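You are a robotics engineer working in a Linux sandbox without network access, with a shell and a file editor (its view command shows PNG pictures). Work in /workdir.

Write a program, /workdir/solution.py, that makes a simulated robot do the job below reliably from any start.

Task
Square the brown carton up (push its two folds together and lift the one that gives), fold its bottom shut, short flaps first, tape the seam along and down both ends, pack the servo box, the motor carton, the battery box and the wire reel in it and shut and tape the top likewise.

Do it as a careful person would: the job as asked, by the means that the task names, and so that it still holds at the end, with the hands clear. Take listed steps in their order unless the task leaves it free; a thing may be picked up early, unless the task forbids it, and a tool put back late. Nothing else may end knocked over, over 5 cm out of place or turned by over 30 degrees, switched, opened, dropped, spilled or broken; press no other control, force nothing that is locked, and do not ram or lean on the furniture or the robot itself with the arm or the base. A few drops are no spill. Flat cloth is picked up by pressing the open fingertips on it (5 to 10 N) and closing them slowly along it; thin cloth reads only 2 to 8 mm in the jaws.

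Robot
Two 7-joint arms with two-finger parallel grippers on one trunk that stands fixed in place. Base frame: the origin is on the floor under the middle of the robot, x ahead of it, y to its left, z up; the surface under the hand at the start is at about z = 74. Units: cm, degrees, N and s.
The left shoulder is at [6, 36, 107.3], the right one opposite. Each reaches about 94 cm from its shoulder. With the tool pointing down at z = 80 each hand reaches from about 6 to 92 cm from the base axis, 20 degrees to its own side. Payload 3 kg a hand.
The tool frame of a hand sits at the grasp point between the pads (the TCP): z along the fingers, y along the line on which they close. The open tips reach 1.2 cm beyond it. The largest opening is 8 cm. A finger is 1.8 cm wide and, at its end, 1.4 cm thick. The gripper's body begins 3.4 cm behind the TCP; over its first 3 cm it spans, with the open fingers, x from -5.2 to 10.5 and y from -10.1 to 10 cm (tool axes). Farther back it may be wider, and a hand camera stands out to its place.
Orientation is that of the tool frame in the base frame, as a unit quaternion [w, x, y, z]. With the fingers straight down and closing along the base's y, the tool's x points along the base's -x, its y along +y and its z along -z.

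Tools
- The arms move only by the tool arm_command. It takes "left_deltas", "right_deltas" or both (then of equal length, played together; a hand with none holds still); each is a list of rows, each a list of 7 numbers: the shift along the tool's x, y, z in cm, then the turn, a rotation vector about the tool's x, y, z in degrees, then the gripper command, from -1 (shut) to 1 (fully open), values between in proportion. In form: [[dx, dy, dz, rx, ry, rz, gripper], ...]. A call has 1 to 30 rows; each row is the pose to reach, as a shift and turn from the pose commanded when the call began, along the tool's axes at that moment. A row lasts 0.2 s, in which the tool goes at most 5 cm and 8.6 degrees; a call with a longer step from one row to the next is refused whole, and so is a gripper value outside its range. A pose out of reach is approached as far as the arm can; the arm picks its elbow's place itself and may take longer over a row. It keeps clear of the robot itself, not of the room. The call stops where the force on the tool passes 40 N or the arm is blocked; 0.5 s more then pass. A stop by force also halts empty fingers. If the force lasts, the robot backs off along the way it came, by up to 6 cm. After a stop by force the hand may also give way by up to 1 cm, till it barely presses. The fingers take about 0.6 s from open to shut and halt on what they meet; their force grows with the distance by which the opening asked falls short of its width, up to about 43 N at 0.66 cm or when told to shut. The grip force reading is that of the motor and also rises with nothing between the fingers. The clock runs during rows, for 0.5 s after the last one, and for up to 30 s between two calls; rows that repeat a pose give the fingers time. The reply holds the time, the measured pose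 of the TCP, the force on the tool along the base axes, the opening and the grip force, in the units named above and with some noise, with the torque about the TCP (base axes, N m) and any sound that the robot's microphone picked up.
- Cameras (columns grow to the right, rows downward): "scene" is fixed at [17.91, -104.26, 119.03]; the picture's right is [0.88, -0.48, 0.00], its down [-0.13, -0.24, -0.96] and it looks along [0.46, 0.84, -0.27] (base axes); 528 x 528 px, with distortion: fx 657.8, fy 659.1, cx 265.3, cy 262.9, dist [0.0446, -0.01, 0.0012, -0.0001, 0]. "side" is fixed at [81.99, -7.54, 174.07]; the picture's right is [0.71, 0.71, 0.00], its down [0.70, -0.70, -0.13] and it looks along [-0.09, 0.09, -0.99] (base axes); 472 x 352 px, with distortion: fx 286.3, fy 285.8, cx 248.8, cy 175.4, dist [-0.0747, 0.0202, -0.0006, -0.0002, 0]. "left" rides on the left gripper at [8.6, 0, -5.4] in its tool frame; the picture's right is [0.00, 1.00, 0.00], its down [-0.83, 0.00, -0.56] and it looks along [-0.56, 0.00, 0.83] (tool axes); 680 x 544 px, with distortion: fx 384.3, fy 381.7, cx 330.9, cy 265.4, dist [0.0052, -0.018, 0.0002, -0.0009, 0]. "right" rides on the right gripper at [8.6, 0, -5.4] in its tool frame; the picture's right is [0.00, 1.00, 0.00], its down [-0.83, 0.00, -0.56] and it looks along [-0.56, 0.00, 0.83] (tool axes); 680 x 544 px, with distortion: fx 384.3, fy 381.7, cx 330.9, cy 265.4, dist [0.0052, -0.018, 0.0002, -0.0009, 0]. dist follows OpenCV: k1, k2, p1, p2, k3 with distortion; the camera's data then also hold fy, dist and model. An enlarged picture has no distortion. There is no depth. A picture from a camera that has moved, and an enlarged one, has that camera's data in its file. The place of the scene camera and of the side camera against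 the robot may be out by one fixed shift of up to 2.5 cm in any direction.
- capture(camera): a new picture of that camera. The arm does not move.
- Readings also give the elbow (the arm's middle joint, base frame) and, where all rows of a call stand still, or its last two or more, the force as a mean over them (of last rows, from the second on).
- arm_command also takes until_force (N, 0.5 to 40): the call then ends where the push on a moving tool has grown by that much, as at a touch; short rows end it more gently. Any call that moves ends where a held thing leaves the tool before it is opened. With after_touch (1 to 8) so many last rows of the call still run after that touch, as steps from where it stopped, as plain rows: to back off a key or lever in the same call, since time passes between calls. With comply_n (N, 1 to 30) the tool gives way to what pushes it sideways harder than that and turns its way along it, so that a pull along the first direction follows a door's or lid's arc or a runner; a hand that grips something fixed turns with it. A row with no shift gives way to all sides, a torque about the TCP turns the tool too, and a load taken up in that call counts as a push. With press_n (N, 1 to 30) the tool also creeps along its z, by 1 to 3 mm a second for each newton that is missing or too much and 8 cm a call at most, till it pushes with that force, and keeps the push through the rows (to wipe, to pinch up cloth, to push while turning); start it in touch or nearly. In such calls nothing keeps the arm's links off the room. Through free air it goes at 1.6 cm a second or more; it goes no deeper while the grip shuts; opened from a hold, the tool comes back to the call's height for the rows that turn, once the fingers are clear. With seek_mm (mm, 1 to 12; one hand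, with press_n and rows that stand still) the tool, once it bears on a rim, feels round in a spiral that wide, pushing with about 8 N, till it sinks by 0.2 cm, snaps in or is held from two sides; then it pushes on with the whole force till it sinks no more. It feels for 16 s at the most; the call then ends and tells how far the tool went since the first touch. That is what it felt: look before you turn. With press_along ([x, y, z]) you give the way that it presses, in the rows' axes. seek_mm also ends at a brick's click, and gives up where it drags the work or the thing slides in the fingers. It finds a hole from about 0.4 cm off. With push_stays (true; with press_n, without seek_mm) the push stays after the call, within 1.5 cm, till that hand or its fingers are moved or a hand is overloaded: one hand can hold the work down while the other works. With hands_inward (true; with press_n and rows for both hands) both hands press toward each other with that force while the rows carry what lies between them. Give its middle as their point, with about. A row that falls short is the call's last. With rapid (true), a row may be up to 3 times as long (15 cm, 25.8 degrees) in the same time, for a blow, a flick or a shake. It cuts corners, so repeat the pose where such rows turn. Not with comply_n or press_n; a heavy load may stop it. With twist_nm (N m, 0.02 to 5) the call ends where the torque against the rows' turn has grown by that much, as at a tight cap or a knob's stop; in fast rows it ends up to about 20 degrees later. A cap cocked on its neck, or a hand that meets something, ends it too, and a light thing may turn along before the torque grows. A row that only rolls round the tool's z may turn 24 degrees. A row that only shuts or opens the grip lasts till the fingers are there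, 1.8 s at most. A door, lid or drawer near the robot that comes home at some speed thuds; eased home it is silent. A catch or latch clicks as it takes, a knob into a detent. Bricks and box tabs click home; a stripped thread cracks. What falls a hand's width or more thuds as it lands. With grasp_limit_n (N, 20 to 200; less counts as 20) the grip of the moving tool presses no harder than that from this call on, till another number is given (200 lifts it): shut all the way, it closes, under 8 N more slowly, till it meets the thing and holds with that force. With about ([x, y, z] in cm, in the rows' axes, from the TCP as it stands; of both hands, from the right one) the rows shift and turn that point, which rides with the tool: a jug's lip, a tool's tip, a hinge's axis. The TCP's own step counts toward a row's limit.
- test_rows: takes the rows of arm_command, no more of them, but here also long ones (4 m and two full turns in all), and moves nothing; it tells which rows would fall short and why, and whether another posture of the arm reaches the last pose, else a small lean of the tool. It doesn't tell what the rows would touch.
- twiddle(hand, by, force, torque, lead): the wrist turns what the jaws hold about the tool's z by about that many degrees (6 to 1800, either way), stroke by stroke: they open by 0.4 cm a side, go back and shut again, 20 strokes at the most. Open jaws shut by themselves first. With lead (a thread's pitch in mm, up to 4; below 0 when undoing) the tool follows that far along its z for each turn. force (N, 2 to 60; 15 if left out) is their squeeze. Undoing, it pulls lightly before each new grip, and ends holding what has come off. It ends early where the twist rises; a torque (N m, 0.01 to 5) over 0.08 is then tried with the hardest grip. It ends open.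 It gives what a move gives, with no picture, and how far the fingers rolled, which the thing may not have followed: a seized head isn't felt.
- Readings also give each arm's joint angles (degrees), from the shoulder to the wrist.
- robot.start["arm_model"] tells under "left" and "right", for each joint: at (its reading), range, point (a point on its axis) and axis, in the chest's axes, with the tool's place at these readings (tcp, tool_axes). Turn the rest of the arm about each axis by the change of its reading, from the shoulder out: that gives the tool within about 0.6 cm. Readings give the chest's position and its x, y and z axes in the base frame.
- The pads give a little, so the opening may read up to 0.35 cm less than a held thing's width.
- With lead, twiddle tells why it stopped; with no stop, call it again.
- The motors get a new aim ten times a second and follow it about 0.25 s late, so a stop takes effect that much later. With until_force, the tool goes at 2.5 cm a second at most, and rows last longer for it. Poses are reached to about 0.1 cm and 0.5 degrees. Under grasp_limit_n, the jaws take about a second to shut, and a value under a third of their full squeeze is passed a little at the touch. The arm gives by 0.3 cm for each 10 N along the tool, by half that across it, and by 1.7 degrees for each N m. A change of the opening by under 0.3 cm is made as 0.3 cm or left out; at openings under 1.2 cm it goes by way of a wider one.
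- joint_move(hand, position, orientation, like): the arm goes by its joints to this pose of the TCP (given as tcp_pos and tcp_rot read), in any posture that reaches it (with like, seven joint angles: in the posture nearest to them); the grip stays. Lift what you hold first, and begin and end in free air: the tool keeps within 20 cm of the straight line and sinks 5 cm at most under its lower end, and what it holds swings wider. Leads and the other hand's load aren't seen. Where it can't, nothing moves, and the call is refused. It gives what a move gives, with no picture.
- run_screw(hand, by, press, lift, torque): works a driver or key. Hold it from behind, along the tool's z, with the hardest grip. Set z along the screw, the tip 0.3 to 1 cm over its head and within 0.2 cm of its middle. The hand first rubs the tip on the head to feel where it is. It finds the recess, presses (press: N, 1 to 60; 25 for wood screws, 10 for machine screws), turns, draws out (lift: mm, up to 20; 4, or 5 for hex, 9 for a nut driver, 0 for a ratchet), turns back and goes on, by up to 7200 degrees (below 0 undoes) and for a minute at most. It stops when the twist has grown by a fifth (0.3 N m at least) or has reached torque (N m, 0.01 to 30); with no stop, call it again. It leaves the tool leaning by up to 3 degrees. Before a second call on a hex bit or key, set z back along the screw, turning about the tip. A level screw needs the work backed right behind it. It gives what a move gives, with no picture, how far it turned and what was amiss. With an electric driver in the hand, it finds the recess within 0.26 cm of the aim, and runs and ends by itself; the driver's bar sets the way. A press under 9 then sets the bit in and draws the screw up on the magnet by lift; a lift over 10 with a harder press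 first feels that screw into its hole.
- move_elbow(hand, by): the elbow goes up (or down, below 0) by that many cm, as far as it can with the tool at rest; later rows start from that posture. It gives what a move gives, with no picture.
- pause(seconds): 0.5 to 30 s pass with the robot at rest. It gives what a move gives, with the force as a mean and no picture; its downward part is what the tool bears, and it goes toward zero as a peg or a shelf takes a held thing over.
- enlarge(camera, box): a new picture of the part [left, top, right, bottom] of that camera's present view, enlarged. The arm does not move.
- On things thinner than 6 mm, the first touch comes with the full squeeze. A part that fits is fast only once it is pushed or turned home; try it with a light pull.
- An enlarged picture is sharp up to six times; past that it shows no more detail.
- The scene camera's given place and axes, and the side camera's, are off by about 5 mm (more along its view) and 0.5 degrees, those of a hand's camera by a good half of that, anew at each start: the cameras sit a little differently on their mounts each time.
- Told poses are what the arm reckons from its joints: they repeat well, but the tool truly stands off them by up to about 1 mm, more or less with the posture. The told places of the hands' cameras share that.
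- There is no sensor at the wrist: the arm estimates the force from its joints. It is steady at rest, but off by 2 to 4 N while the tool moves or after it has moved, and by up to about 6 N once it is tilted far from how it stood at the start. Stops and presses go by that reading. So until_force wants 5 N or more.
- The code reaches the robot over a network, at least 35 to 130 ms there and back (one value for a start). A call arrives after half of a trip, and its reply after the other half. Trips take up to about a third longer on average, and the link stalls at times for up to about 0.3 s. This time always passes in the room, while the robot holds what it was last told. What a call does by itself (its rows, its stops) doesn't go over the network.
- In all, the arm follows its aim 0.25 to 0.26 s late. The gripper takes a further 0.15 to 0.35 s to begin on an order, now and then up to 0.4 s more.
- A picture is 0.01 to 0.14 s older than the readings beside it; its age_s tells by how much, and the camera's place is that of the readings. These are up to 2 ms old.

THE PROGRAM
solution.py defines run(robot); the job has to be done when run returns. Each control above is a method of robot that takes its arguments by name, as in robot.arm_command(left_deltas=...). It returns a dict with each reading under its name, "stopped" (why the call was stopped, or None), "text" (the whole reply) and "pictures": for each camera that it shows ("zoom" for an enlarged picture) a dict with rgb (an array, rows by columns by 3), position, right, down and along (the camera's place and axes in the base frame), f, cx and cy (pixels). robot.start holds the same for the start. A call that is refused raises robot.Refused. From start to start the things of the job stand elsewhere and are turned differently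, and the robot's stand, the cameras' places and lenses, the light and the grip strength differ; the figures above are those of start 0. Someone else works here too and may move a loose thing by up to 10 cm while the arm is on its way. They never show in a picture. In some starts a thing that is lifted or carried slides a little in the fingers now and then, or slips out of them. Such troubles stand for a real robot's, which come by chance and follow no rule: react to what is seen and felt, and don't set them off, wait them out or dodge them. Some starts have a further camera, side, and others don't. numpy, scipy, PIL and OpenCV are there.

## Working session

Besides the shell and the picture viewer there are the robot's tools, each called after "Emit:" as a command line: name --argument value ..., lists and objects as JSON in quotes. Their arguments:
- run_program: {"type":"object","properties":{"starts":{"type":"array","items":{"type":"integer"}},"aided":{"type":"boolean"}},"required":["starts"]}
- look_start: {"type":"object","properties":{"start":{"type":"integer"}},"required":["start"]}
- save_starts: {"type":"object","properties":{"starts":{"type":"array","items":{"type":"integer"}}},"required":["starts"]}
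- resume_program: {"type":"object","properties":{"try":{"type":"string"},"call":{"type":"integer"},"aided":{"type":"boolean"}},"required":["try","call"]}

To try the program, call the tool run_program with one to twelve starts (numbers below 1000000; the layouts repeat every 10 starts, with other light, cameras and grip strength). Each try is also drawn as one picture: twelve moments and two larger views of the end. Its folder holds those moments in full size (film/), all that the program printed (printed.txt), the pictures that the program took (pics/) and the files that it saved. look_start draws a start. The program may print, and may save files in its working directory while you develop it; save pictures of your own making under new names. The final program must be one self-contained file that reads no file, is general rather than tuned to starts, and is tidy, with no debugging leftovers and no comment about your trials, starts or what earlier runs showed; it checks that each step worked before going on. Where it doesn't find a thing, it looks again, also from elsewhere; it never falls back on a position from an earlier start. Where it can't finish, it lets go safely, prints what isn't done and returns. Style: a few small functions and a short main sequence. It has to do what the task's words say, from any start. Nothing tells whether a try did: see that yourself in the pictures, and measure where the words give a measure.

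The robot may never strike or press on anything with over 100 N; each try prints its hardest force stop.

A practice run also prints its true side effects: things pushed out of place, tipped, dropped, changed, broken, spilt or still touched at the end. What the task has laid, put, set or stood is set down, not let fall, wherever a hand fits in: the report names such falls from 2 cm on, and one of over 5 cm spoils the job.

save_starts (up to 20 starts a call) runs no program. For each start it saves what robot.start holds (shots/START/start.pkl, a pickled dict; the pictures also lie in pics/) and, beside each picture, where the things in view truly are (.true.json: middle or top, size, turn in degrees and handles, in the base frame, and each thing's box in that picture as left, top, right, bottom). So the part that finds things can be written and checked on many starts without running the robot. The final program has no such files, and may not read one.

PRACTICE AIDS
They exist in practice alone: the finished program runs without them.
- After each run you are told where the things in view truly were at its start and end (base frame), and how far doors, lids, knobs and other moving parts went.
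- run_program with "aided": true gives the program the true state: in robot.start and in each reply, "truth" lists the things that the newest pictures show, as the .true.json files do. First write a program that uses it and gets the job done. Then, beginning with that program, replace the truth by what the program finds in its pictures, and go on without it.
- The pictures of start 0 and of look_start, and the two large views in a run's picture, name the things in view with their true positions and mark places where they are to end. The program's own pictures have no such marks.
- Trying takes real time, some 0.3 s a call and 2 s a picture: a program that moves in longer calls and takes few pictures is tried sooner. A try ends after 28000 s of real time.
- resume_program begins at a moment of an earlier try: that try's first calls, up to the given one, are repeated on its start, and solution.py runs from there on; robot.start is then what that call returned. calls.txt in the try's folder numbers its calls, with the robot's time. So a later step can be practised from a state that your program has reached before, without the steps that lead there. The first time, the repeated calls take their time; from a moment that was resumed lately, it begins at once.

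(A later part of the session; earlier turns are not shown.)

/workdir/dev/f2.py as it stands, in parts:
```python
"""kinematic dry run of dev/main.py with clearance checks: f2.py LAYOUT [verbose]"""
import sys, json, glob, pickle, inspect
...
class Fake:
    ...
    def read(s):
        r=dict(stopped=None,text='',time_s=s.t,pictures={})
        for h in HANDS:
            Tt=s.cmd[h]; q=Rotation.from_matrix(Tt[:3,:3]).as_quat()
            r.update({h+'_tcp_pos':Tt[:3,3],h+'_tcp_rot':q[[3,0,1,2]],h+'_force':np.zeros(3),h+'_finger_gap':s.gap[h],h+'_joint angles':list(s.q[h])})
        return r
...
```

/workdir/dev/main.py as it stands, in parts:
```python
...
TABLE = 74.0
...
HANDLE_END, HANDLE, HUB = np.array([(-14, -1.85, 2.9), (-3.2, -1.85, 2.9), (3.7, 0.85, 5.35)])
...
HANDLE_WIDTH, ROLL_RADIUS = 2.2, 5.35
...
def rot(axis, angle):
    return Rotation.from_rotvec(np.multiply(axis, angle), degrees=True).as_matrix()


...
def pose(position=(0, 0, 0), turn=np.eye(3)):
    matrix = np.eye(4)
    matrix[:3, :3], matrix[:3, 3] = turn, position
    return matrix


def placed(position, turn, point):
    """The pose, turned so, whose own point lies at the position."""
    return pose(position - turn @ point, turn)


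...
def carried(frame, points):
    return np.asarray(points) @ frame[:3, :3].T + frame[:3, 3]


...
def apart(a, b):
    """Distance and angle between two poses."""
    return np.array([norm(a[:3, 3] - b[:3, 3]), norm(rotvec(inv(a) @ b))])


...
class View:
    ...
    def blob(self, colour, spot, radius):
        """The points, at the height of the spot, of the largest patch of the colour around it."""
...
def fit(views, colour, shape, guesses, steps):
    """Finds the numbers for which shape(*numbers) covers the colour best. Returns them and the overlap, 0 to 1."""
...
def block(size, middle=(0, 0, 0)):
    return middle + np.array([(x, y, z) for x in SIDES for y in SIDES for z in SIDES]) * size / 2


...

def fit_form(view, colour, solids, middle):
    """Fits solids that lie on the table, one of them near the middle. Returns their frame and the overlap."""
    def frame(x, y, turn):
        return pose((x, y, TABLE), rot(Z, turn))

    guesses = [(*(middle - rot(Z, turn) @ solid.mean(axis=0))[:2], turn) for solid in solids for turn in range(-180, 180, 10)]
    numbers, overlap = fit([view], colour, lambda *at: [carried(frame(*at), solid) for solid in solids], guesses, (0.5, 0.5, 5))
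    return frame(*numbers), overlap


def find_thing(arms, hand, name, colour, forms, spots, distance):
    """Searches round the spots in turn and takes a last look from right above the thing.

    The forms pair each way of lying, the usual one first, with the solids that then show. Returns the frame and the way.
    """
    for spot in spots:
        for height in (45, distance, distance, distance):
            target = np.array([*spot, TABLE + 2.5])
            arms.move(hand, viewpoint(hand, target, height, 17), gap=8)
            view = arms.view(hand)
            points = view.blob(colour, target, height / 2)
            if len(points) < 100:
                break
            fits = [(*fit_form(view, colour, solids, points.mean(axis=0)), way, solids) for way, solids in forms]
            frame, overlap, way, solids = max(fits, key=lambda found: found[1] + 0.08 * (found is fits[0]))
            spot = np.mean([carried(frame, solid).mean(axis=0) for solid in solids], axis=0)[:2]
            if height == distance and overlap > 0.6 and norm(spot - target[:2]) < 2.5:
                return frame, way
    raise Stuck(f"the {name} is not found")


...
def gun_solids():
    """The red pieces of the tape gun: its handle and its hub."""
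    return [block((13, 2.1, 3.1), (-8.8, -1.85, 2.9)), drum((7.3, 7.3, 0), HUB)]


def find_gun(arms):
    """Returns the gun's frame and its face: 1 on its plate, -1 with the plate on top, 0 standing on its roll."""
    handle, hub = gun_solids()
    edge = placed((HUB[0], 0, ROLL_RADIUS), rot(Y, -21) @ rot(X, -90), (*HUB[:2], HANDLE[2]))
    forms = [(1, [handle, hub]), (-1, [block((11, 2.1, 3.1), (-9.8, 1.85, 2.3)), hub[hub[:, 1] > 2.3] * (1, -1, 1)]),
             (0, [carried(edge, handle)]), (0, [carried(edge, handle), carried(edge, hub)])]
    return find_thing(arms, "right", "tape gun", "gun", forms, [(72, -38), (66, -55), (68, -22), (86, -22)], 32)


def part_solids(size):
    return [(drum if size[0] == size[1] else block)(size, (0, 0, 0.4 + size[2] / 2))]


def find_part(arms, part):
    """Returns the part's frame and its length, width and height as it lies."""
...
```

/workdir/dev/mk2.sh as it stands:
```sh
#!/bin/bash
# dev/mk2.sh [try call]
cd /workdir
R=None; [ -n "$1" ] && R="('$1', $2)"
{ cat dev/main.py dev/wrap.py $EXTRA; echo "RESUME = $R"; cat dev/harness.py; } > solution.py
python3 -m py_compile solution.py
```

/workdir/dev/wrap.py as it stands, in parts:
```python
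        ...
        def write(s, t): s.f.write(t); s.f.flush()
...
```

Emit:
run_program --starts '[81,84,86,80]' --aided true

```text
start 81: the program ran to its end; ended at 1436 s after 840 calls; force stops 1, the hardest at 40 N; side effects: none; picture: runs/059_start81/film.png
truly, at the start (base frame, cm): brown carton middle [71.0, 4.3, 74.2], turned -91.0 degrees; servo box middle [78.6, 33.8, 76.1], turned -99.0 degrees; brown carton inside top [66.6, 4.4, 81.8], turned -91.0 degrees; motor carton middle [76.3, 25.3, 75.9], turned -17.0 degrees; battery box middle [68.2, 36.3, 76.0], turned -108.0 degrees; wire reel middle [65.9, 27.6, 76.0], turned -103.0 degrees; spares tray middle [72.2, 30.8, 74.6], turned -103.0 degrees; brown carton left bottom flap middle [62.6, 7.9, 74.8], turned to 0.0 degrees (shut 90.0, open 0.0); brown carton back bottom flap middle [61.9, -10.6, 75.1], turned to 0.0 degrees (shut 90.0, open 0.0); brown carton front bottom flap middle [62.1, 4.4, 74.2], turned to 0.0 degrees (shut 90.0, open 0.0); brown carton right bottom flap middle [62.2, -14.1, 74.4], turned to -0.0 degrees (shut 90.0, open 0.0); brown carton left wall middle [71.1, 7.8, 74.8], turned to 2.0 degrees (shut 90.0, open 0.0); brown carton back wall middle [70.8, -10.7, 75.1], turned to 178.0 degrees (shut 90.0, open 0.0); brown carton left top flap middle [79.6, 7.7, 74.8], turned to 0.0 degrees (shut 90.0, open 0.0); brown carton right wall middle [70.7, -14.2, 74.4], turned to 2.0 degrees (shut 90.0, open 0.0)
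truly, at the end (base frame, cm): brown carton middle [64.7, 3.6, 79.2], turned -13.0 degrees; servo box middle [64.6, -0.4, 76.0], turned -104.0 degrees; brown carton inside top [63.0, -3.9, 74.8], turned -13.0 degrees; motor carton middle [62.6, -7.7, 75.8], turned 77.0 degrees; battery box middle [62.5, -8.1, 78.9], turned 76.0 degrees; wire reel middle [64.5, -0.9, 79.3], turned -110.0 degrees; red tape gun middle [62.6, -34.0, 78.7], turned -6.0 degrees; brown carton back top flap middle [62.7, -7.8, 84.3], turned to 90.2 degrees (shut 90.0, open 0.0); brown carton back wall middle [61.9, -11.5, 79.2], turned to 92.5 degrees (shut 90.0, open 0.0); brown carton left top flap middle [56.2, -2.1, 83.9], turned to 90.0 degrees (shut 90.0, open 0.0); brown carton right top flap middle [70.4, -5.8, 83.9], turned to 90.0 degrees (shut 90.0, open 0.0); brown carton front top flap middle [63.9, -0.1, 84.3], turned to 90.3 degrees (shut 90.0, open 0.0); spares tray middle [72.2, 30.8, 74.6], turned -103.0 degrees
truly, parts that move: brown carton left bottom flap turns from 90 (shut) to 0 (open) degrees: 0 at the start, 0 to 149.7 on the way, 89.7 at the end; brown carton back bottom flap turns from 90 (shut) to 0 (open) degrees: 0 at the start, -2.3 to 90.3 on the way, 90 at the end; brown carton front bottom flap turns from 90 (shut) to 0 (open) degrees: 0 at the start, 0 to 90.3 on the way, 90 at the end; brown carton right bottom flap turns from 90 (shut) to 0 (open) degrees: -0 at the start, -0 to 148.5 on the way, 89.7 at the end; brown carton left wall turns from 90 (shut) to 0 (open) degrees: 2 at the start, 2 to 135 on the way, 87.5 at the end; brown carton back wall turns from 90 (shut) to 0 (open) degrees: 178 at the start, 45 to 178 on the way, 92.5 at the end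; brown carton left top flap turns from 90 (shut) to 0 (open) degrees: 0 at the start, -59 to 149 on the way, 90 at the end; brown carton right wall turns from 90 (shut) to 0 (open) degrees: 2 at the start, 2 to 135 on the way, 87.5 at the end
passed its limit at 40 N (the readings are from after the stop); the commanded pose is now the measured one
put the tape gun back: the gun is not under the fingers
put the tape gun back: the gun is not under the fingers
put the tape gun back: the gun is not under the fingers
put the tape gun back: the gun is not under the fingers
put the tape gun back: the gun is not under the fingers
put the tape gun back: the gun is not under the fingers
put the tape gun back: the gun is not under the fingers
put the tape gun back: the gun is not under the fingers
put the tape gun back: the gun is not under the fingers
put the tape gun back: the gun is not under the fingers
Not done: put the tape gun back

start 84: the program ran to its end; ended at 1729 s after 1163 calls; force stops 0; side effects: none; picture: runs/059_start84/film.png
truly, at the start (base frame, cm): brown carton middle [68.0, 4.9, 74.2], turned -69.0 degrees; servo box middle [78.4, 28.1, 76.1], turned 176.0 degrees; brown carton inside top [63.8, 3.3, 81.8], turned -69.0 degrees; motor carton middle [69.7, 29.5, 75.9], turned -102.0 degrees; battery box middle [79.9, 38.7, 76.0], turned 167.0 degrees; wire reel middle [71.0, 40.1, 76.0], turned 172.0 degrees; brown carton back bottom flap middle [65.0, -12.3, 75.1], turned to 0.0 degrees (shut 90.0, open 0.0); brown carton right bottom flap middle [66.6, -15.4, 74.4], turned to -0.0 degrees (shut 90.0, open 0.0); brown carton front bottom flap middle [59.7, 1.8, 74.2], turned to 0.0 degrees (shut 90.0, open 0.0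); brown carton left bottom flap middle [58.8, 5.2, 74.8], turned to 0.0 degrees (shut 90.0, open 0.0); brown carton back wall middle [73.3, -9.1, 75.1], turned to 178.0 degrees (shut 90.0, open 0.0); brown carton left wall middle [66.7, 8.2, 74.8], turned to 2.0 degrees (shut 90.0, open 0.0); red tape gun middle [73.5, -27.1, 76.9], turned 3.0 degrees; brown carton back top flap middle [81.6, -5.9, 75.1], turned to 0.0 degrees (shut 90.0, open 0.0); brown carton front top flap middle [76.3, 8.1, 74.2], turned to 0.0 degrees (shut 90.0, open 0.0); brown carton left top flap middle [74.7, 11.2, 74.8], turned to 0.0 degrees (shut 90.0, open 0.0)
truly, at the end (base frame, cm): brown carton middle [66.8, 5.8, 79.2], turned -20.0 degrees; servo box middle [66.0, 2.3, 76.0], turned -110.0 degrees; brown carton inside top [64.2, -1.4, 74.8], turned -20.0 degrees; motor carton middle [63.4, -4.9, 75.8], turned 70.0 degrees; battery box middle [63.4, -4.8, 78.9], turned -110.0 degrees; wire reel middle [66.0, 2.0, 79.3], turned 149.0 degrees; brown carton back top flap middle [63.5, -5.2, 84.3], turned to 90.2 degrees (shut 90.0, open 0.0); red tape gun middle [78.9, -33.7, 82.7], turned 168.0 degrees; brown carton back wall middle [62.2, -8.8, 79.2], turned to 92.6 degrees (shut 90.0, open 0.0); brown carton left top flap middle [57.6, 1.2, 83.9], turned to 90.0 degrees (shut 90.0, open 0.0); brown carton front top flap middle [65.5, 2.2, 84.3], turned to 90.3 degrees (shut 90.0, open 0.0); brown carton right top flap middle [71.3, -4.1, 83.9], turned to 90.0 degrees (shut 90.0, open 0.0)
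truly, parts that move: brown carton back bottom flap turns from 90 (shut) to 0 (open) degrees: 0 at the start, -2.3 to 90.4 on the way, 90 at the end; brown carton right bottom flap turns from 90 (shut) to 0 (open) degrees: -0 at the start, -0 to 149.8 on the way, 89.7 at the end; brown carton front bottom flap turns from 90 (shut) to 0 (open) degrees: 0 at the start, 0 to 90.4 on the way, 90 at the end; brown carton left bottom flap turns from 90 (shut) to 0 (open) degrees: 0 at the start, 0 to 151.5 on the way, 89.7 at the end; brown carton back wall turns from 90 (shut) to 0 (open) degrees: 178 at the start, 45 to 178 on the way, 92.6 at the end; brown carton left wall turns from 90 (shut) to 0 (open) degrees: 2 at the start, 2 to 135 on the way, 87.4 at the end; brown carton back top flap turns from 90 (shut) to 0 (open) degrees: 0 at the start, -113.6 to 90.3 on the way, 90.2 at the end; brown carton front top flap turns from 90 (shut) to 0 (open) degrees: 0 at the start, -114.3 to 90.3 on the way, 90.3 at the end
ape the top: the gun has slid in the fingers
drop at 0.63
tape the top: dropped
put the tape gun back: the tape gun is not found
put the tape gun back: the tape gun is not found
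put the tape gun back: the tape gun is not found
put the tape gun back: the tape gun is not found
put the tape gun back: the tape gun is not found
put the tape gun back: the tape gun is not found
put the tape gun back: the tape gun is not found
put the tape gun back: the tape gun is not found
put the tape gun back: the tape gun is not found
put the tape gun back: the tape gun is not found
put the tape gun back: the tape gun is not found
put the tape gun back: the tape gun is not found
Not done: put the tape gun back

start 86: the program ran to its end; ended at 1127 s after 666 calls; force stops 0; side effects: none; picture: runs/059_start86/film.png
truly, at the start (base frame, cm): brown carton middle [73.4, 0.3, 74.2], turned -110.0 degrees; servo box middle [75.9, 36.7, 76.1], turned -9.0 degrees; brown carton inside top [69.2, 1.9, 81.8], turned -110.0 degrees; motor carton middle [84.4, 34.5, 75.9], turned 73.0 degrees; battery box middle [73.6, 26.3, 76.0], turned -18.0 degrees; wire reel middle [82.3, 24.1, 76.0], turned -13.0 degrees; brown carton back bottom flap middle [59.8, -10.7, 75.1], turned to 0.0 degrees (shut 90.0, open 0.0); brown carton right bottom flap middle [59.0, -14.1, 74.4], turned to -0.0 degrees (shut 90.0, open 0.0); spares tray middle [79.0, 30.4, 74.6], turned -13.0 degrees; brown carton front bottom flap middle [65.0, 3.4, 74.2], turned to 0.0 degrees (shut 90.0, open 0.0); brown carton back wall middle [68.2, -13.7, 75.1], turned to 178.0 degrees (shut 90.0, open 0.0); brown carton left bottom flap middle [66.6, 6.6, 74.8], turned to 0.0 degrees (shut 90.0, open 0.0)
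truly, at the end (base frame, cm): brown carton middle [68.3, 0.8, 79.2], turned -20.0 degrees; servo box middle [67.2, -2.7, 76.0], turned -110.0 degrees; brown carton inside top [65.6, -6.4, 74.8], turned -20.0 degrees; motor carton middle [64.6, -9.8, 75.8], turned -110.0 degrees; battery box middle [64.7, -9.8, 78.9], turned 70.0 degrees; wire reel middle [67.1, -3.0, 79.3], turned -24.0 degrees; red tape gun middle [85.1, -39.6, 76.9], turned -18.0 degrees; brown carton right top flap middle [72.7, -9.1, 83.9], turned to 90.0 degrees (shut 90.0, open 0.0); brown carton right wall middle [76.3, -10.3, 79.2], turned to 88.7 degrees (shut 90.0, open 0.0); brown carton back top flap middle [64.6, -10.1, 84.3], turned to 90.2 degrees (shut 90.0, open 0.0); brown carton back wall middle [63.3, -13.7, 79.2], turned to 91.3 degrees (shut 90.0, open 0.0); teal t-shirt middle [98.3, -60.8, 78.2], its own corners (two of the hem, then the upper outer ends) [[97.5, -51.1, 74.4], [100.2, -61.8, 74.2], [84.9, -53.0, 74.7], [104.3, -53.8, 74.1]], the middle of its top edge [95.0, -71.8, 74.4], 12% lying open; brown carton front top flap middle [66.9, -2.8, 84.3], turned to 90.3 degrees (shut 90.0, open 0.0); brown carton left top flap middle [58.9, -3.9, 83.9], turned to 90.0 degrees (shut 90.0, open 0.0); brown carton back bottom flap middle [64.6, -10.1, 74.2], turned to 90.0 degrees (shut 90.0, open 0.0); carton leaflet middle [114.6, -12.7, 87.3], turned -83.0 degrees
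truly, parts that move: brown carton back bottom flap turns from 90 (shut) to 0 (open) degrees: 0 at the start, -2.3 to 90.3 on the way, 90 at the end; brown carton right bottom flap turns from 90 (shut) to 0 (open) degrees: -0 at the start, -0 to 145.9 on the way, 89.7 at the end; brown carton front bottom flap turns from 90 (shut) to 0 (open) degrees: 0 at the start, 0 to 90.3 on the way, 90 at the end; brown carton back wall turns from 90 (shut) to 0 (open) degrees: 178 at the start, 45 to 178 on the way, 91.3 at the end; brown carton left bottom flap turns from 90 (shut) to 0 (open) degrees: 0 at the start, 0 to 150.3 on the way, 89.7 at the end; brown carton back top flap turns from 90 (shut) to 0 (open) degrees: 0 at the start, -115.4 to 90.3 on the way, 90.2 at the end; brown carton right top flap turns from 90 (shut) to 0 (open) degrees: -0 at the start, -67.7 to 146.2 on the way, 90 at the end; brown carton right wall turns from 90 (shut) to 0 (open) degrees: 2 at the start, 2 to 90.1 on the way, 88.7 at the end
knock [ -0.1  -1.9 -13.8]
slid 2.4
tape the bottom: the gun has slid in the fingers
drop at 0.09
tape the bottom: dropped
knock [-0.6  4.3  7.3]
slid 1.3
tape the top: the gun has slid in the fingers
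drop at 0.84
tape the top: dropped
Done: the carton is packed and taped.

start 80: the program ran to its end; ended at 1250 s after 705 calls; force stops 0; side effects: none; picture: runs/059_start80/film.png
truly, at the start (base frame, cm): brown carton middle [75.6, -4.7, 74.2], turned -91.0 degrees; servo box middle [78.6, 14.8, 76.1], turned -175.0 degrees; brown carton inside top [71.1, -4.6, 81.8], turned -91.0 degrees; motor carton middle [69.8, 14.9, 75.9], turned -93.0 degrees; battery box middle [78.4, 25.5, 76.0], turned 176.0 degrees; wire reel middle [69.4, 25.4, 76.0], turned -179.0 degrees; brown carton back bottom flap middle [66.4, -19.5, 75.1], turned to 0.0 degrees (shut 90.0, open 0.0); brown carton right bottom flap middle [66.8, -23.1, 74.4], turned to -0.0 degrees (shut 90.0, open 0.0); brown carton front bottom flap middle [66.7, -4.5, 74.2], turned to 0.0 degrees (shut 90.0, open 0.0); brown carton left bottom flap middle [67.1, -1.0, 74.8], turned to 0.0 degrees (shut 90.0, open 0.0); brown carton back wall middle [75.3, -19.7, 75.1], turned to 178.0 degrees (shut 90.0, open 0.0); brown carton right wall middle [75.3, -23.2, 74.4], turned to 2.0 degrees (shut 90.0, open 0.0); spares tray middle [74.1, 20.2, 74.6], turned -179.0 degrees; brown carton left wall middle [75.6, -1.2, 74.8], turned to 2.0 degrees (shut 90.0, open 0.0); brown carton back top flap middle [84.2, -19.8, 75.1], turned to 0.0 degrees (shut 90.0, open 0.0); brown carton right top flap middle [83.8, -23.3, 74.4], turned to -0.0 degrees (shut 90.0, open 0.0)
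truly, at the end (base frame, cm): brown carton middle [67.9, -7.6, 79.2], turned -20.0 degrees; servo box middle [66.9, -11.1, 76.0], turned -109.0 degrees; brown carton inside top [65.2, -14.8, 74.8], turned -20.0 degrees; motor carton middle [64.2, -18.3, 75.8], turned 70.0 degrees; battery box middle [64.2, -18.2, 78.9], turned 70.0 degrees; wire reel middle [66.7, -11.3, 79.3], turned 171.0 degrees; red tape gun middle [77.9, -41.8, 76.9], turned -13.0 degrees; brown carton right top flap middle [72.3, -17.5, 83.9], turned to 90.0 degrees (shut 90.0, open 0.0); brown carton back top flap middle [64.3, -18.6, 84.3], turned to 90.2 degrees (shut 90.0, open 0.0); brown carton right wall middle [75.9, -18.7, 79.2], turned to 88.3 degrees (shut 90.0, open 0.0); brown carton back wall middle [63.0, -22.1, 79.2], turned to 91.7 degrees (shut 90.0, open 0.0); brown carton front top flap middle [66.6, -11.1, 84.3], turned to 90.3 degrees (shut 90.0, open 0.0); brown carton back bottom flap middle [64.3, -18.6, 74.2], turned to 90.0 degrees (shut 90.0, open 0.0); brown carton left top flap middle [58.5, -12.2, 83.9], turned to 90.0 degrees (shut 90.0, open 0.0); brown carton front bottom flap middle [66.6, -11.1, 74.2], turned to 90.0 degrees (shut 90.0, open 0.0); teal t-shirt middle [98.4, -61.2, 78.3], its own corners (two of the hem, then the upper outer ends) [[97.1, -52.0, 74.2], [100.3, -62.0, 74.2], [84.7, -56.4, 74.6], [104.3, -53.8, 74.1]], the middle of its top edge [95.2, -72.1, 74.4], 12% lying open
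truly, parts that move: brown carton back bottom flap turns from 90 (shut) to 0 (open) degrees: 0 at the start, -2.3 to 90.3 on the way, 90 at the end; brown carton right bottom flap turns from 90 (shut) to 0 (open) degrees: -0 at the start, -0 to 147 on the way, 89.7 at the end; brown carton front bottom flap turns from 90 (shut) to 0 (open) degrees: 0 at the start, 0 to 90.3 on the way, 90 at the end; brown carton left bottom flap turns from 90 (shut) to 0 (open) degrees: 0 at the start, 0 to 148 on the way, 89.7 at the end; brown carton back wall turns from 90 (shut) to 0 (open) degrees: 178 at the start, 45 to 178 on the way, 91.7 at the end; brown carton right wall turns from 90 (shut) to 0 (open) degrees: 2 at the start, 2 to 135 on the way, 88.3 at the end; brown carton left wall turns from 90 (shut) to 0 (open) degrees: 2 at the start, 2 to 135 on the way, 88.3 at the end; brown carton back top flap turns from 90 (shut) to 0 (open) degrees: 0 at the start, -115.6 to 90.3 on the way, 90.2 at the end
knock [ -1.9  -0.1 -12.6]
slid 6.0
tape the bottom: the gun has slid in the fingers
drop at 0.35
tape the bottom: dropped
pack the servo box: the servo box has been moved
knock [ 1.1 -0.3 -9.6]
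slid 6.3
tape the top: the gun has slid in the fingers
drop at 0.92
tape the top: dropped
Done: the carton is packed and taped.
```

```bash
cd /workdir && for s in 81 84; do echo "--- $s"; grep -vE '^  (#|fit)|ERR standing|CREEP|HELD' runs/059_start$s/detail.txt | sed -n '/== tape the bottom/,$p' | grep -vE 'servo|motor|battery|wire' | cut -c1-170 | awk 'NR<=62'; done; grep -h SEAT runs/059_start8[06]/detail.txt | tr -d '\n'
```

```text
--- 81
== tape the bottom
knock [-1.5  4.8 10.4]
   FOUND tape gun 1 [ 70.52 -36.04] 4
   ERR tape gun [-0.18 -0.03 -2.9 ] yaw -0.0 tilt 0
   FOUND tape gun 1 [ 70.59 -36.  ] 4
   ERR tape gun [-0.11  0.01 -2.9 ] yaw 0.0 tilt 0
slid 7.3
   SEAT 0.68
   SEAT 7.85
   SEAT 7.95
tape the bottom: the gun has slid in the fingers
   FOUND tape gun 1 [ 70.73 -35.99] 4
   ERR tape gun [-0.07  0.02 -2.9 ] yaw 0.3 tilt 0
   SEAT 0.74
   SEAT 0.73
   MOVED red tape gun [ 70.8 -36.   76.9] -> [ 90.6 -16.   99.1] 160.0 90
   MOVED red tape gun [ 90.6 -16.   99.1] -> [ 52.5  -1.7 106.8] -24.0 89
drop at 0.89
tape the bottom: dropped
   CONTRAST [0.51 0.54 0.46 0.52 0.55 0.56] [0.1  0.15 0.43 0.46 0.49 0.5 ]
== put the tape gun aside
   MOVED red tape gun [ 52.5  -1.7 106.8] -> [ 91.9 -36.4  76.9] 165.0 0
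   FOUND tape gun 1 [ 92.13 -36.73] 165
   ERR tape gun [-0.31  0.26 -2.9 ] yaw 0.3 tilt 0
   MOVED red tape gun [ 91.9 -36.4  76.9] -> [ 70.2 -45.4  76.9] 165.0 0
   FOUND tape gun 1 [ 70.36 -45.65] 165
   ERR tape gun [-0.22  0.2  -2.9 ] yaw -0.1 tilt 0
   MOVED red tape gun [ 70.2 -45.4  76.9] -> [ 71.5 -36.   76.9] 4.0 0
   FOUND tape gun 1 [ 71.45 -36.03] 5
   ERR tape gun [-0.06 -0.03 -2.9 ] yaw 0.6 tilt 0
== turn the carton over
== spread the long top flaps
== spread the short top flaps
== fold the top shut
== tape the top
knock [ 1.9 -3.8 17.5]
   FOUND tape gun 1 [ 71.48 -36.06] 5
   ERR tape gun [-0.03 -0.06 -2.9 ] yaw 0.6 tilt 0
   FOUND tape gun 1 [ 71.48 -36.  ] 5
   ERR tape gun [-0.02  0.   -2.9 ] yaw 0.5 tilt 0
slid 3.3
   SEAT 0.64
   SEAT 3.69
   SEAT 3.67
tape the top: the gun has slid in the fingers
   FOUND tape gun 1 [ 70.84 -36.06] 4
   ERR tape gun [-0.05  0.04 -2.9 ] yaw 0.3 tilt 0
   SEAT 0.66
   SEAT 0.79
   MOVED red tape gun [ 70.9 -36.1  76.9] -> [ 87.4 -14.4  91.8] 161.0 90
   MOVED red tape gun [ 87.4 -14.4  91.8] -> [49.2 -0.5 99.5] -20.0 90
drop at 0.26
tape the top: dropped
   CONTRAST [0.57 0.63 0.48 0.51 0.54 0.57] [0.21 0.27 0.46 0.49 0.5  0.5 ]
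== put the tape gun back
   MOVED red tape gun [49.2 -0.5 99.5] -> [ 73.1 -18.4  76.9] -177.0 0
   FOUND tape gun 1 [ 73.24 -18.56] -177
   ERR tape gun [-0.13  0.17 -2.9 ] yaw 0.3 tilt 0
   MOVED red tape gun [ 73.1 -18.4  76.9] -> [ 69.1 -39.   76.9] -153.0 0
   FOUND tape gun 1 [ 69.31 -39.13] -153
   ERR tape gun [-0.13  0.22 -2.9 ] yaw -0.0 tilt 0
put the tape gun back: stopped in row 16 (right hand): the force on the tool passed its limit at 40 N (the readings are from after the stop); the commanded pose is now th
--- 84
== tape the bottom
knock [-1.6 -1.4  8.4]
   FOUND tape gun 1 [ 73.44 -26.99] 3
   ERR tape gun [-0.05  0.12 -2.9 ] yaw -0.3 tilt 0
   FOUND tape gun 1 [ 73.45 -26.94] 3
   ERR tape gun [-0.04  0.17 -2.9 ] yaw -0.3 tilt 0
slid 1.5
   SEAT 0.32
   SEAT 2.69
   SEAT 3.46
tape the bottom: the gun has slid in the fingers
   MOVED red tape gun [ 73.5 -27.1  76.9] -> [ 72.  -27.5  76.9] 3.0 0
   FOUND tape gun 1 [ 71.97 -27.36] 3
   ERR tape gun [-0.02  0.15 -2.9 ] yaw 0.1 tilt 0
   SEAT 0.47
   SEAT 0.58
   MOVED red tape gun [ 72.  -27.5  76.9] -> [87.3 -9.4 99.3] 162.0 90
   MOVED red tape gun [87.3 -9.4 99.3] -> [ 48.9   3.9 106.8] -23.0 89
drop at 0.46
tape the bottom: dropped
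   CONTRAST [0.54 0.56 0.46 0.5  0.54 0.58] [0.15 0.16 0.43 0.45 0.48 0.48]
== put the tape gun aside
   MOVED red tape gun [ 48.9   3.9 106.8] -> [ 77.4 -20.5  76.9] 175.0 0
   FOUND tape gun 1 [ 77.21 -20.69] 176
   ERR tape gun [ 0.17  0.2  -2.9 ] yaw 1.0 tilt 0
   MOVED red tape gun [ 77.4 -20.5  76.9] -> [ 70.6 -38.   76.9] 179.0 0
   FOUND tape gun 1 [ 70.48 -38.09] 180
   ERR tape gun [ 0.12  0.09 -2.9 ] yaw 0.6 tilt 0
   MOVED red tape gun [ 70.6 -38.   76.9] -> [ 74.2 -27.4  76.9] 3.0 0
   FOUND tape gun 1 [ 74.09 -27.25] 3
   ERR tape gun [-0.1   0.15 -2.9 ] yaw 0.4 tilt 0
== turn the carton over
== spread the long top flaps
== spread the short top flaps
== fold the top shut
== tape the top
knock [ 2.5 -3.  14.6]
   FOUND tape gun 1 [ 74.08 -27.22] 3
   ERR tape gun [-0.11  0.19 -2.9 ] yaw 0.3 tilt 0
   FOUND tape gun 1 [ 74.08 -27.23] 3
   ERR tape gun [-0.11  0.18 -2.9 ] yaw 0.4 tilt 0
slid 6.3
   SEAT 0.32
   SEAT 6.69
   SEAT 6.62
tape the top: the gun has slid in the fingers
   FOUND tape gun 1 [ 73.76 -27.29] 3
   ERR tape gun [-0.03  0.11 -2.9 ] yaw 0.2 tilt 0
   SEAT 0.30
   SEAT 0.58
   MOVED red tape gun [ 73.8 -27.4  76.9] -> [ 88.9 -10.   91.8] 161.0 90
   MOVED red tape gun [ 88.9 -10.   91.8] -> [50.4  3.4 99.5] -20.0 90
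drop at 0.63
tape the top: dropped
   CONTRAST [0.5  0.56 0.47 0.51 0.52 0.54] [0.24 0.23 0.42 0.45 0.47 0.5 ]
== put the tape gun back
put the tape gun back: the tape gun is not found
put the tape gun back: the tape gun is not found
put the tape gun back: the tape gun is not found
put the tape gun back: the tape gun is not found
put the tape gun back: the tape gun is not found
put the tape gun back: the tape gun is not found
   SEAT 0.46   SEAT 6.51   SEAT 6.54   SEAT 0.38   SEAT 0.58   SEAT 0.37   SEAT 6.72   SEAT 6.81   SEAT 0.54   SEAT 0.57   SEAT 0.31   SEAT 2.43   SEAT 2.41   SEAT 0.42   SEAT 0.71   SEAT 0.26   SEAT 2.61   SEAT 2.47   SEAT 0.25   SEAT 0.43
```

View /workdir/runs/059_start84/film.png

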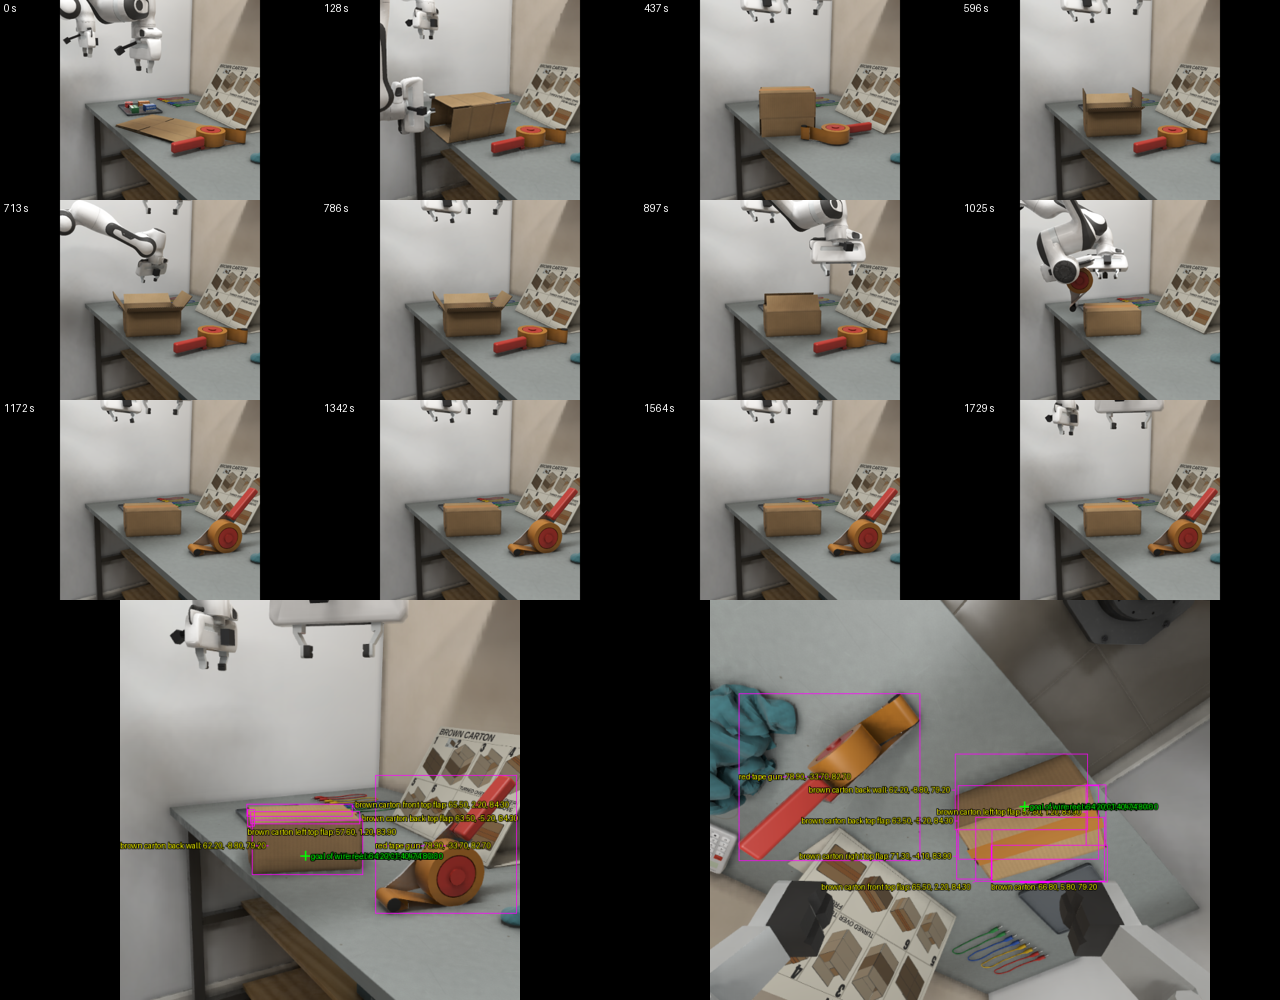

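```bash
cd /workdir && awk '/== put the tape gun back/{f=1} f' runs/059_start81/detail.txt | grep -v 'ERR standing' | sed -n '18,62p' | cut -c1-200
```

```text
   ERR tape gun [-0.13  0.17 -2.9 ] yaw 0.3 tilt 0
  #618 t1043 drag_gun:795  r[ 69.5 -19.8  98.6] F[ 1  1 -1] g0.0 G24
  #619 t1051 drag_gun:796  r[ 69.5 -19.9  81.2] F[-2  1  3] g0.0 G23 stopped=stopped in row 5 (right hand): the force on the tool changed by as much as was asked; the commanded pose now lies on the ro
  #620 t1057 drag_gun:797  r[ 66.8 -43.1  81. ] F[ 2  4 13] g0.0 G23
  #621 t1058 drag_gun:798  r[ 66.4 -43.2  98.4] F[-1  0  0] g0.0 G24
  #622 t1060 rest:324  l[ 59.8  11.6 121.2] F[0 0 1] g7.99 r[ 59.7 -23.7 121.3] F[0 1 0] g7.96
  #623 t1062 rest:326 joint_move l[ 59.8  11.7 121.2] F[0 1 1] g7.99
  #624 t1063 rest:326 joint_move r[ 59.8 -23.6 121.3] F[ 0  1 -1] g7.96
  fit200 card [63.26 -4.06 76.79 92.95 86.13 80.49 87.14] overlap 0.971 (1.1s)
  #628 t1066 find_thing:392  r[ 72.9 -34.6 113.8] F[1 1 1] g7.96
  fit201 gun [  69.23  -39.28 -153.1 ] overlap 0.939 (0.2s)
  fit202 gun [ 74.57 -33.29  55.25] overlap 0.350 (0.2s)
  fit203 gun [ 74.13 -33.43  46.97] overlap 0.429 (0.2s)
  fit204 gun [  68.55  -37.98 -150.4 ] overlap 0.378 (0.2s)
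  #630 t1069 find_thing:392  r[ 72.4 -33.4 100.8] F[0 0 1] g7.96
  fit205 gun [  69.31  -39.13 -153.03] overlap 0.957 (0.2s)
  fit206 gun [ 74.4  -33.28  55.29] overlap 0.402 (0.2s)
  fit207 gun [ 73.01 -37.43  31.81] overlap 0.409 (0.1s)
  fit208 gun [ 75.76 -36.11  25.97] overlap 0.390 (0.2s)
   MOVED red tape gun [ 73.1 -18.4  76.9] -> [ 69.1 -39.   76.9] -153.0 0
   FOUND tape gun 1 [ 69.31 -39.13] -153
   ERR tape gun [-0.13  0.22 -2.9 ] yaw -0.0 tilt 0
  #633 t1072 lay_home:809  r[ 80.9 -31.1  82.9] F[0 1 1] g5.96
  #634 t1076 lay_home:810  r[ 80.9 -31.2  76.9] F[1 1 2] g5.96
  #635 t1078 lay_home:810  r[ 80.9 -31.2  76.9] F[1 1 2] g2.2 G18
  #636 t1085 lay_home:812  r[ 58.8 -42.9 109.5] F[ 0  1 -3] g2.2 G18
  #637 t1091 lay_home:812  r[ 82.7 -37.1 109.3] F[-3  1 -4] g2.2 G18
  #638 t1095 lay_home:812  r[ 70.6 -37.8  99.4] F[-1  2 -1] g2.2 G17 stopped=stopped in row 16 (right hand): the force on the tool passed its limit at 40 N (the readings are from after the stop); the 
put the tape gun back: stopped in row 16 (right hand): the force on the tool passed its limit at 40 N (the readings are from after the stop); the commanded pose is now the measured one
  #639 t1096 lift_clear:964  l[ 59.8  11.6 121.2] F[-1 -1  1] g7.99
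  #640 t1097 lift_clear:965  l[ 59.6  12.1 123.2] F[ 1 -1  0] g7.99
  #641 t1098 lift_clear:964  r[ 70.6 -37.9  99.3] F[0 2 0] g4.19
  #642 t1100 lift_clear:965  r[ 69.6 -37.9 110. ] F[-1  0  0] g4.19
  #643 t1104 withdraw:976 joint_move r[ 56. -30. 116.] F[0 0 1] g4.19
  #644 t1106 withdraw:976 joint_move l[ 56.  30. 116.] F[-1 -1  0] g7.99
  #645 t1108 rest:324  l[ 59.8  11.8 121.3] F[-1  0  1] g7.99 r[ 59.8 -23.6 121.3] F[-1  2 -1] g7.99
  #646 t1110 rest:326 joint_move l[ 59.8  11.6 121.3] F[-1  0  1] g7.99
  #647 t1111 rest:326 joint_move r[ 59.8 -23.6 121.3] F[ 1  0 -2] g7.99
  fit209 card [63.27 -4.11 76.77 92.78 83.57 73.49 98.42] overlap 0.970 (1.2s)
   MOVED red tape gun [ 69.1 -39.   76.9] -> [ 62.6 -34.   78.7] -6.0 90
  #651 t1114 find_thing:392  r[ 72.9 -34.6 113.7] F[0 0 2] g7.99
  fit210 gun [ 63.97 -31.07   3.54] overlap 0.336 (0.2s)
  fit211 gun [  44.71  -31.93 -177.61] overlap 0.546 (0.2s)
  fit212 gun [ 63.38 -34.58  -6.29] overlap 0.823 (0.2s)
  fit213 gun [ 63.36 -34.77  -7.1 ] overlap 0.688 (0.2s)
```

View /workdir/runs/059_start81/film.png

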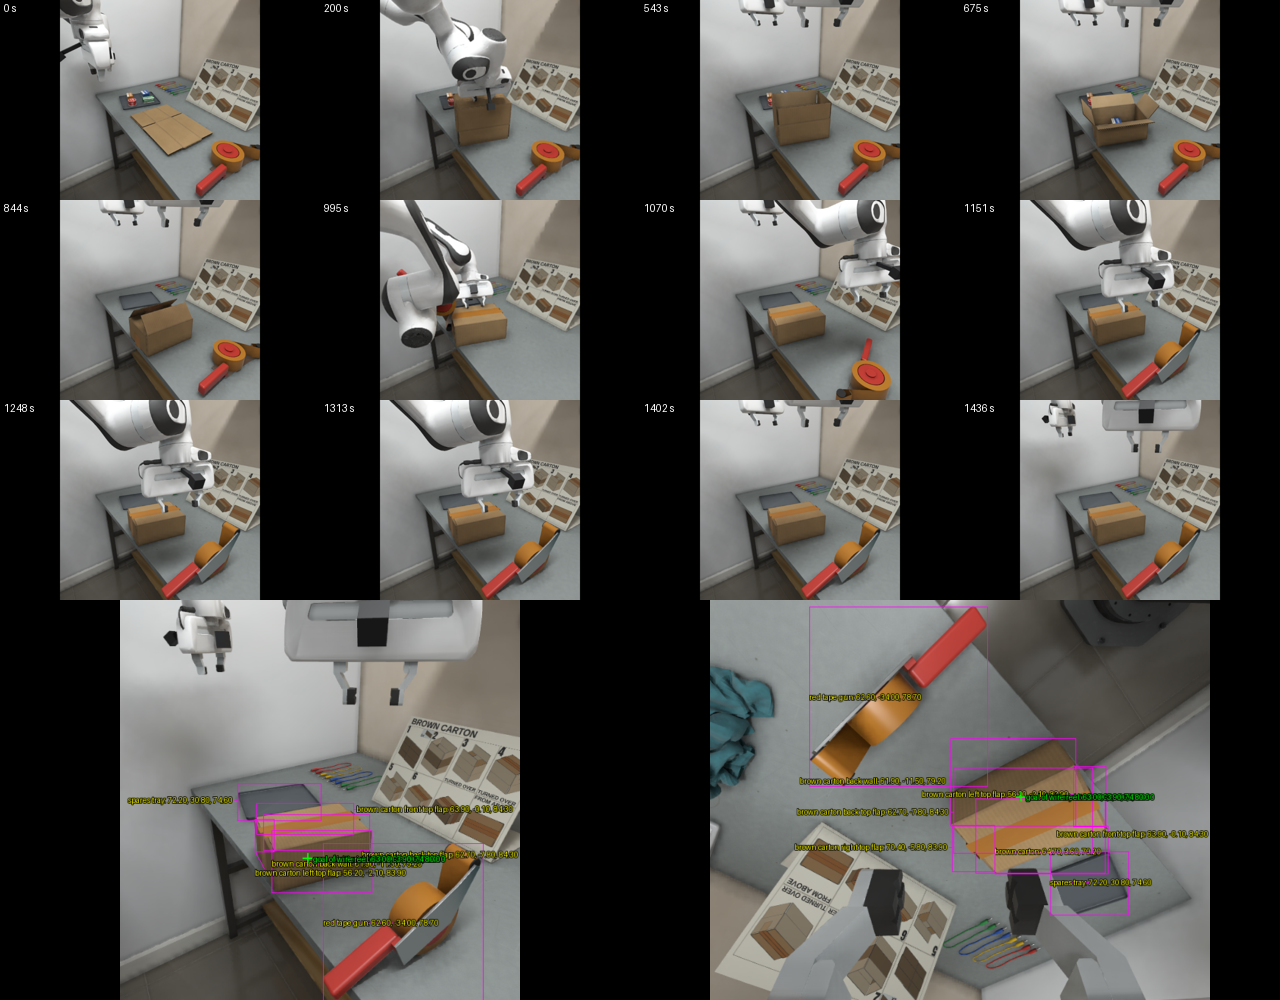

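```bash
cd /workdir && awk '/== put the tape gun back/{f=1} f' runs/059_start81/detail.txt | grep -v 'ERR standing' | sed -n '63,76p' | cut -c1-230; grep -h -B1 -A3 'drag_gun' runs/05[0-4]*/detail.txt | grep -E 'FOUND tape gun 0|drag_gun' | grep -A3 'gun 0' | head -20 | cut -c1-150; grep -h 'FOUND tape gun 0' runs/0*/detail.txt | sort | uniq -c | sort -rn | head -20
```

```text
  #653 t1117 find_thing:392  r[ 55.6 -29.3 100.8] F[1 0 0] g7.99
  fit214 gun [ 63.54 -31.16   0.75] overlap 0.342 (0.2s)
  fit215 gun [ 45.19 -30.2  172.29] overlap 0.490 (0.2s)
  fit216 gun [  45.99  -33.13 -181.75] overlap 0.828 (0.1s)
  fit217 gun [  45.98  -33.07 -182.22] overlap 0.815 (0.2s)
   FOUND tape gun 0 [ 45.99 -33.13] 178
   ERR tape gun [16.62 -0.36 -4.7 ] yaw 4.2 tilt 90
  #656 t1120 drag_gun:795  r[ 42.2 -33.2 103.9] F[0 1 0] g3.82
  #657 t1128 drag_gun:796  r[ 42.2 -33.2  84.9] F[0 0 0] g0.04
put the tape gun back: the gun is not under the fingers
  #658 t1129 lift_clear:964  l[ 59.8  11.6 121.3] F[-1  0  0] g7.99
  #659 t1130 lift_clear:965  l[ 59.7  12.1 123.2] F[ 0 -2 -1] g7.99
  #660 t1131 lift_clear:964  r[ 42.2 -33.2  84.9] F[0 0 0] g2.03
  #661 t1135 lift_clear:965  r[ 42.1 -33.6 110. ] F[ 0  1 -1] g2.03
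      1    FOUND tape gun 0 [ 91.43 -25.71] 178
      1    FOUND tape gun 0 [ 89.11 -42.49] 170
      1    FOUND tape gun 0 [ 88.01 -26.67] 169
      1    FOUND tape gun 0 [ 83.23 -32.47] 149
      1    FOUND tape gun 0 [ 81.7  -30.78] -170
      1    FOUND tape gun 0 [ 77.38 -38.92] 169
      1    FOUND tape gun 0 [ 77.05 -38.55] 155
      1    FOUND tape gun 0 [ 68.91 -38.87] 174
      1    FOUND tape gun 0 [ 46.07 -33.14] 178
      1    FOUND tape gun 0 [ 46.04 -33.07] 178
      1    FOUND tape gun 0 [ 46.02 -33.13] 178
      1    FOUND tape gun 0 [ 46.   -33.12] 178
      1    FOUND tape gun 0 [ 46.   -33.11] 178
      1    FOUND tape gun 0 [ 45.99 -33.13] 178
      1    FOUND tape gun 0 [ 45.99 -33.12] 178
      1    FOUND tape gun 0 [ 45.98 -33.13] 178
      1    FOUND tape gun 0 [ 45.94 -33.15] 178
      1    FOUND tape gun 0 [ 45.91 -33.13] 178
```

```bash
cd /workdir && python3 - <<'E'
s=open('dev/main.py').read()
old=s[s.index("def fit_form"):s.index("def find_thing")]
new='''def fit_form(view, colour, solids, seen):
    """Fits solids that lie on the table, one of them in line with the point seen. Returns their frame and the overlap."""
    def frame(x, y, turn):
        return pose((x, y, TABLE), rot(Z, turn))

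    ray, middles = (seen - view.eye) / (seen - view.eye)[2], [solid.mean(axis=0) for solid in solids]
    guesses = [(*(seen + ray * (TABLE + middle[2] - seen[2]) - rot(Z, turn) @ middle)[:2], turn)
               for middle in middles for turn in range(-180, 180, 10)]
    numbers, overlap = fit([view], colour, lambda *at: [carried(frame(*at), solid) for solid in solids], guesses, (0.5, 0.5, 5))
    return frame(*numbers), overlap


'''
s=s.replace(old,new)
old=s[s.index("def find_gun"):s.index("def part_solids")]
new='''def find_gun(arms):
    """Returns the gun's frame and its face: 1 on its plate, -1 with the plate on top, 0 standing on its roll."""
    handle, hub = gun_solids()
    stances = [placed((HUB[0], 0, ROLL_RADIUS), rot(Y, pitch) @ rot(X, -90), (*HUB[:2], HANDLE[2])) for pitch in (-21, 48)]
    forms = [(1, [handle, hub]), (-1, [block((11, 2.1, 3.1), (-9.8, 1.85, 2.3)), hub[hub[:, 1] > 2.3] * (1, -1, 1)]),
             *[(0, [carried(stance, handle), carried(stance, hub)][:count]) for stance in stances for count in (1, 2)]]
    frame, face = find_thing(arms, "right", "tape gun", "gun", forms, [(72, -38), (66, -55), (68, -22), (86, -22)], 32)
    if face == 0:  # A handle alone looks the same from both ends; the roll of tape tells them apart.
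        view, reverse = arms.view("right"), frame @ pose(-16.7 * X, rot(Z, 180))
        frame = max(frame, reverse, key=lambda either: len(view.blob("orange", carried(either, HUB), 7)))
    return frame, face


'''
s=s.replace(old,new)
open('dev/main.py','w').write(s)
E
cat dev/harness.py; grep -n "put the tape gun back" -A6 runs/059_start84/detail.txt | head -8 | cut -c1-120;  ls runs/059_start84 | grep -v fit | head
```

```text
class Recorder:
    def __init__(s, robot, old):
        s._r = robot; s._old = old; s._log = [old[0] if old else ('start', {}, robot.start)]
        s.start = s._log[0][2]; s.Refused = robot.Refused; s._out = sys.stdout
        if len(old) > 1: sys.stdout = open('replayed.txt', 'w')
    def __getattr__(s, name):
        def f(**kw):
            i = len(s._log)
            if i < len(s._old):
                n, k, r = s._old[i]
                assert n == name, ('replay differs', i, n, name)
                if name == 'arm_command':
                    for key in ('left_deltas', 'right_deltas'):
                        if (key in k) != (key in kw) or key in k and np.abs(np.array(k[key][-1])-kw[key][-1]).max() > .3: print('replay rows differ at', i, file=s._out)
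                if i == len(s._old)-1: sys.stdout = s._out
            else:
                try: r = getattr(s._r, name)(**kw)
                except s.Refused as e: r = ('refused', str(e))
            s._log.append((name, kw, r))
            if isinstance(r, tuple): raise s.Refused(r[1])
            return r
        return f
_run = run
def run(robot):
    old = pickle.load(open(f'../{RESUME[0]}/log.pkl', 'rb'))[:RESUME[1]+1] if RESUME else []
    rec = Recorder(robot, old)
    try: _run(rec)
    finally:
        sys.stdout = rec._out
        pickle.dump(rec._log, open('log.pkl', 'wb'))
745:== put the tape gun back
746-  #630 t1056 rest:324  l[ 59.8  16.1 121.2] F[-1  0  1] g7.99 r[ 59.8 -19.2 121.3] F[1 1 1] g7.99
747-  #631 t1056 rest:326 joint_move l[ 59.8  16.1 121.3] F[-2  0  2] g7.99
748-  #632 t1057 rest:326 joint_move r[ 59.8 -19.2 121.3] F[1 0 1] g7.99
749-  fit192 card [64.49 -1.43 70.71 91.94 87.7  74.35 82.27] overlap 0.964 (1.1s)
750-  #636 t1061 find_thing:392  r[ 72.9 -34.6 113.7] F[ 0  0 -2] g7.99
751-  fit193 gun [ 87.14 -31.7  169.66] overlap 0.544 (0.2s)
--
calls.txt
detail.txt
film
film.png
log.pkl
pics
printed.txt
solution.py
```

```bash
cd /workdir && sed -n '629,630p' runs/059_start84/calls.txt | cut -c1-100; EXTRA=dev/x9.py dev/mk2.sh 059_start84 629 && echo ok
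```

```text
629 1055.6 s arm_command
630 1056.5 s joint_move
ok
```

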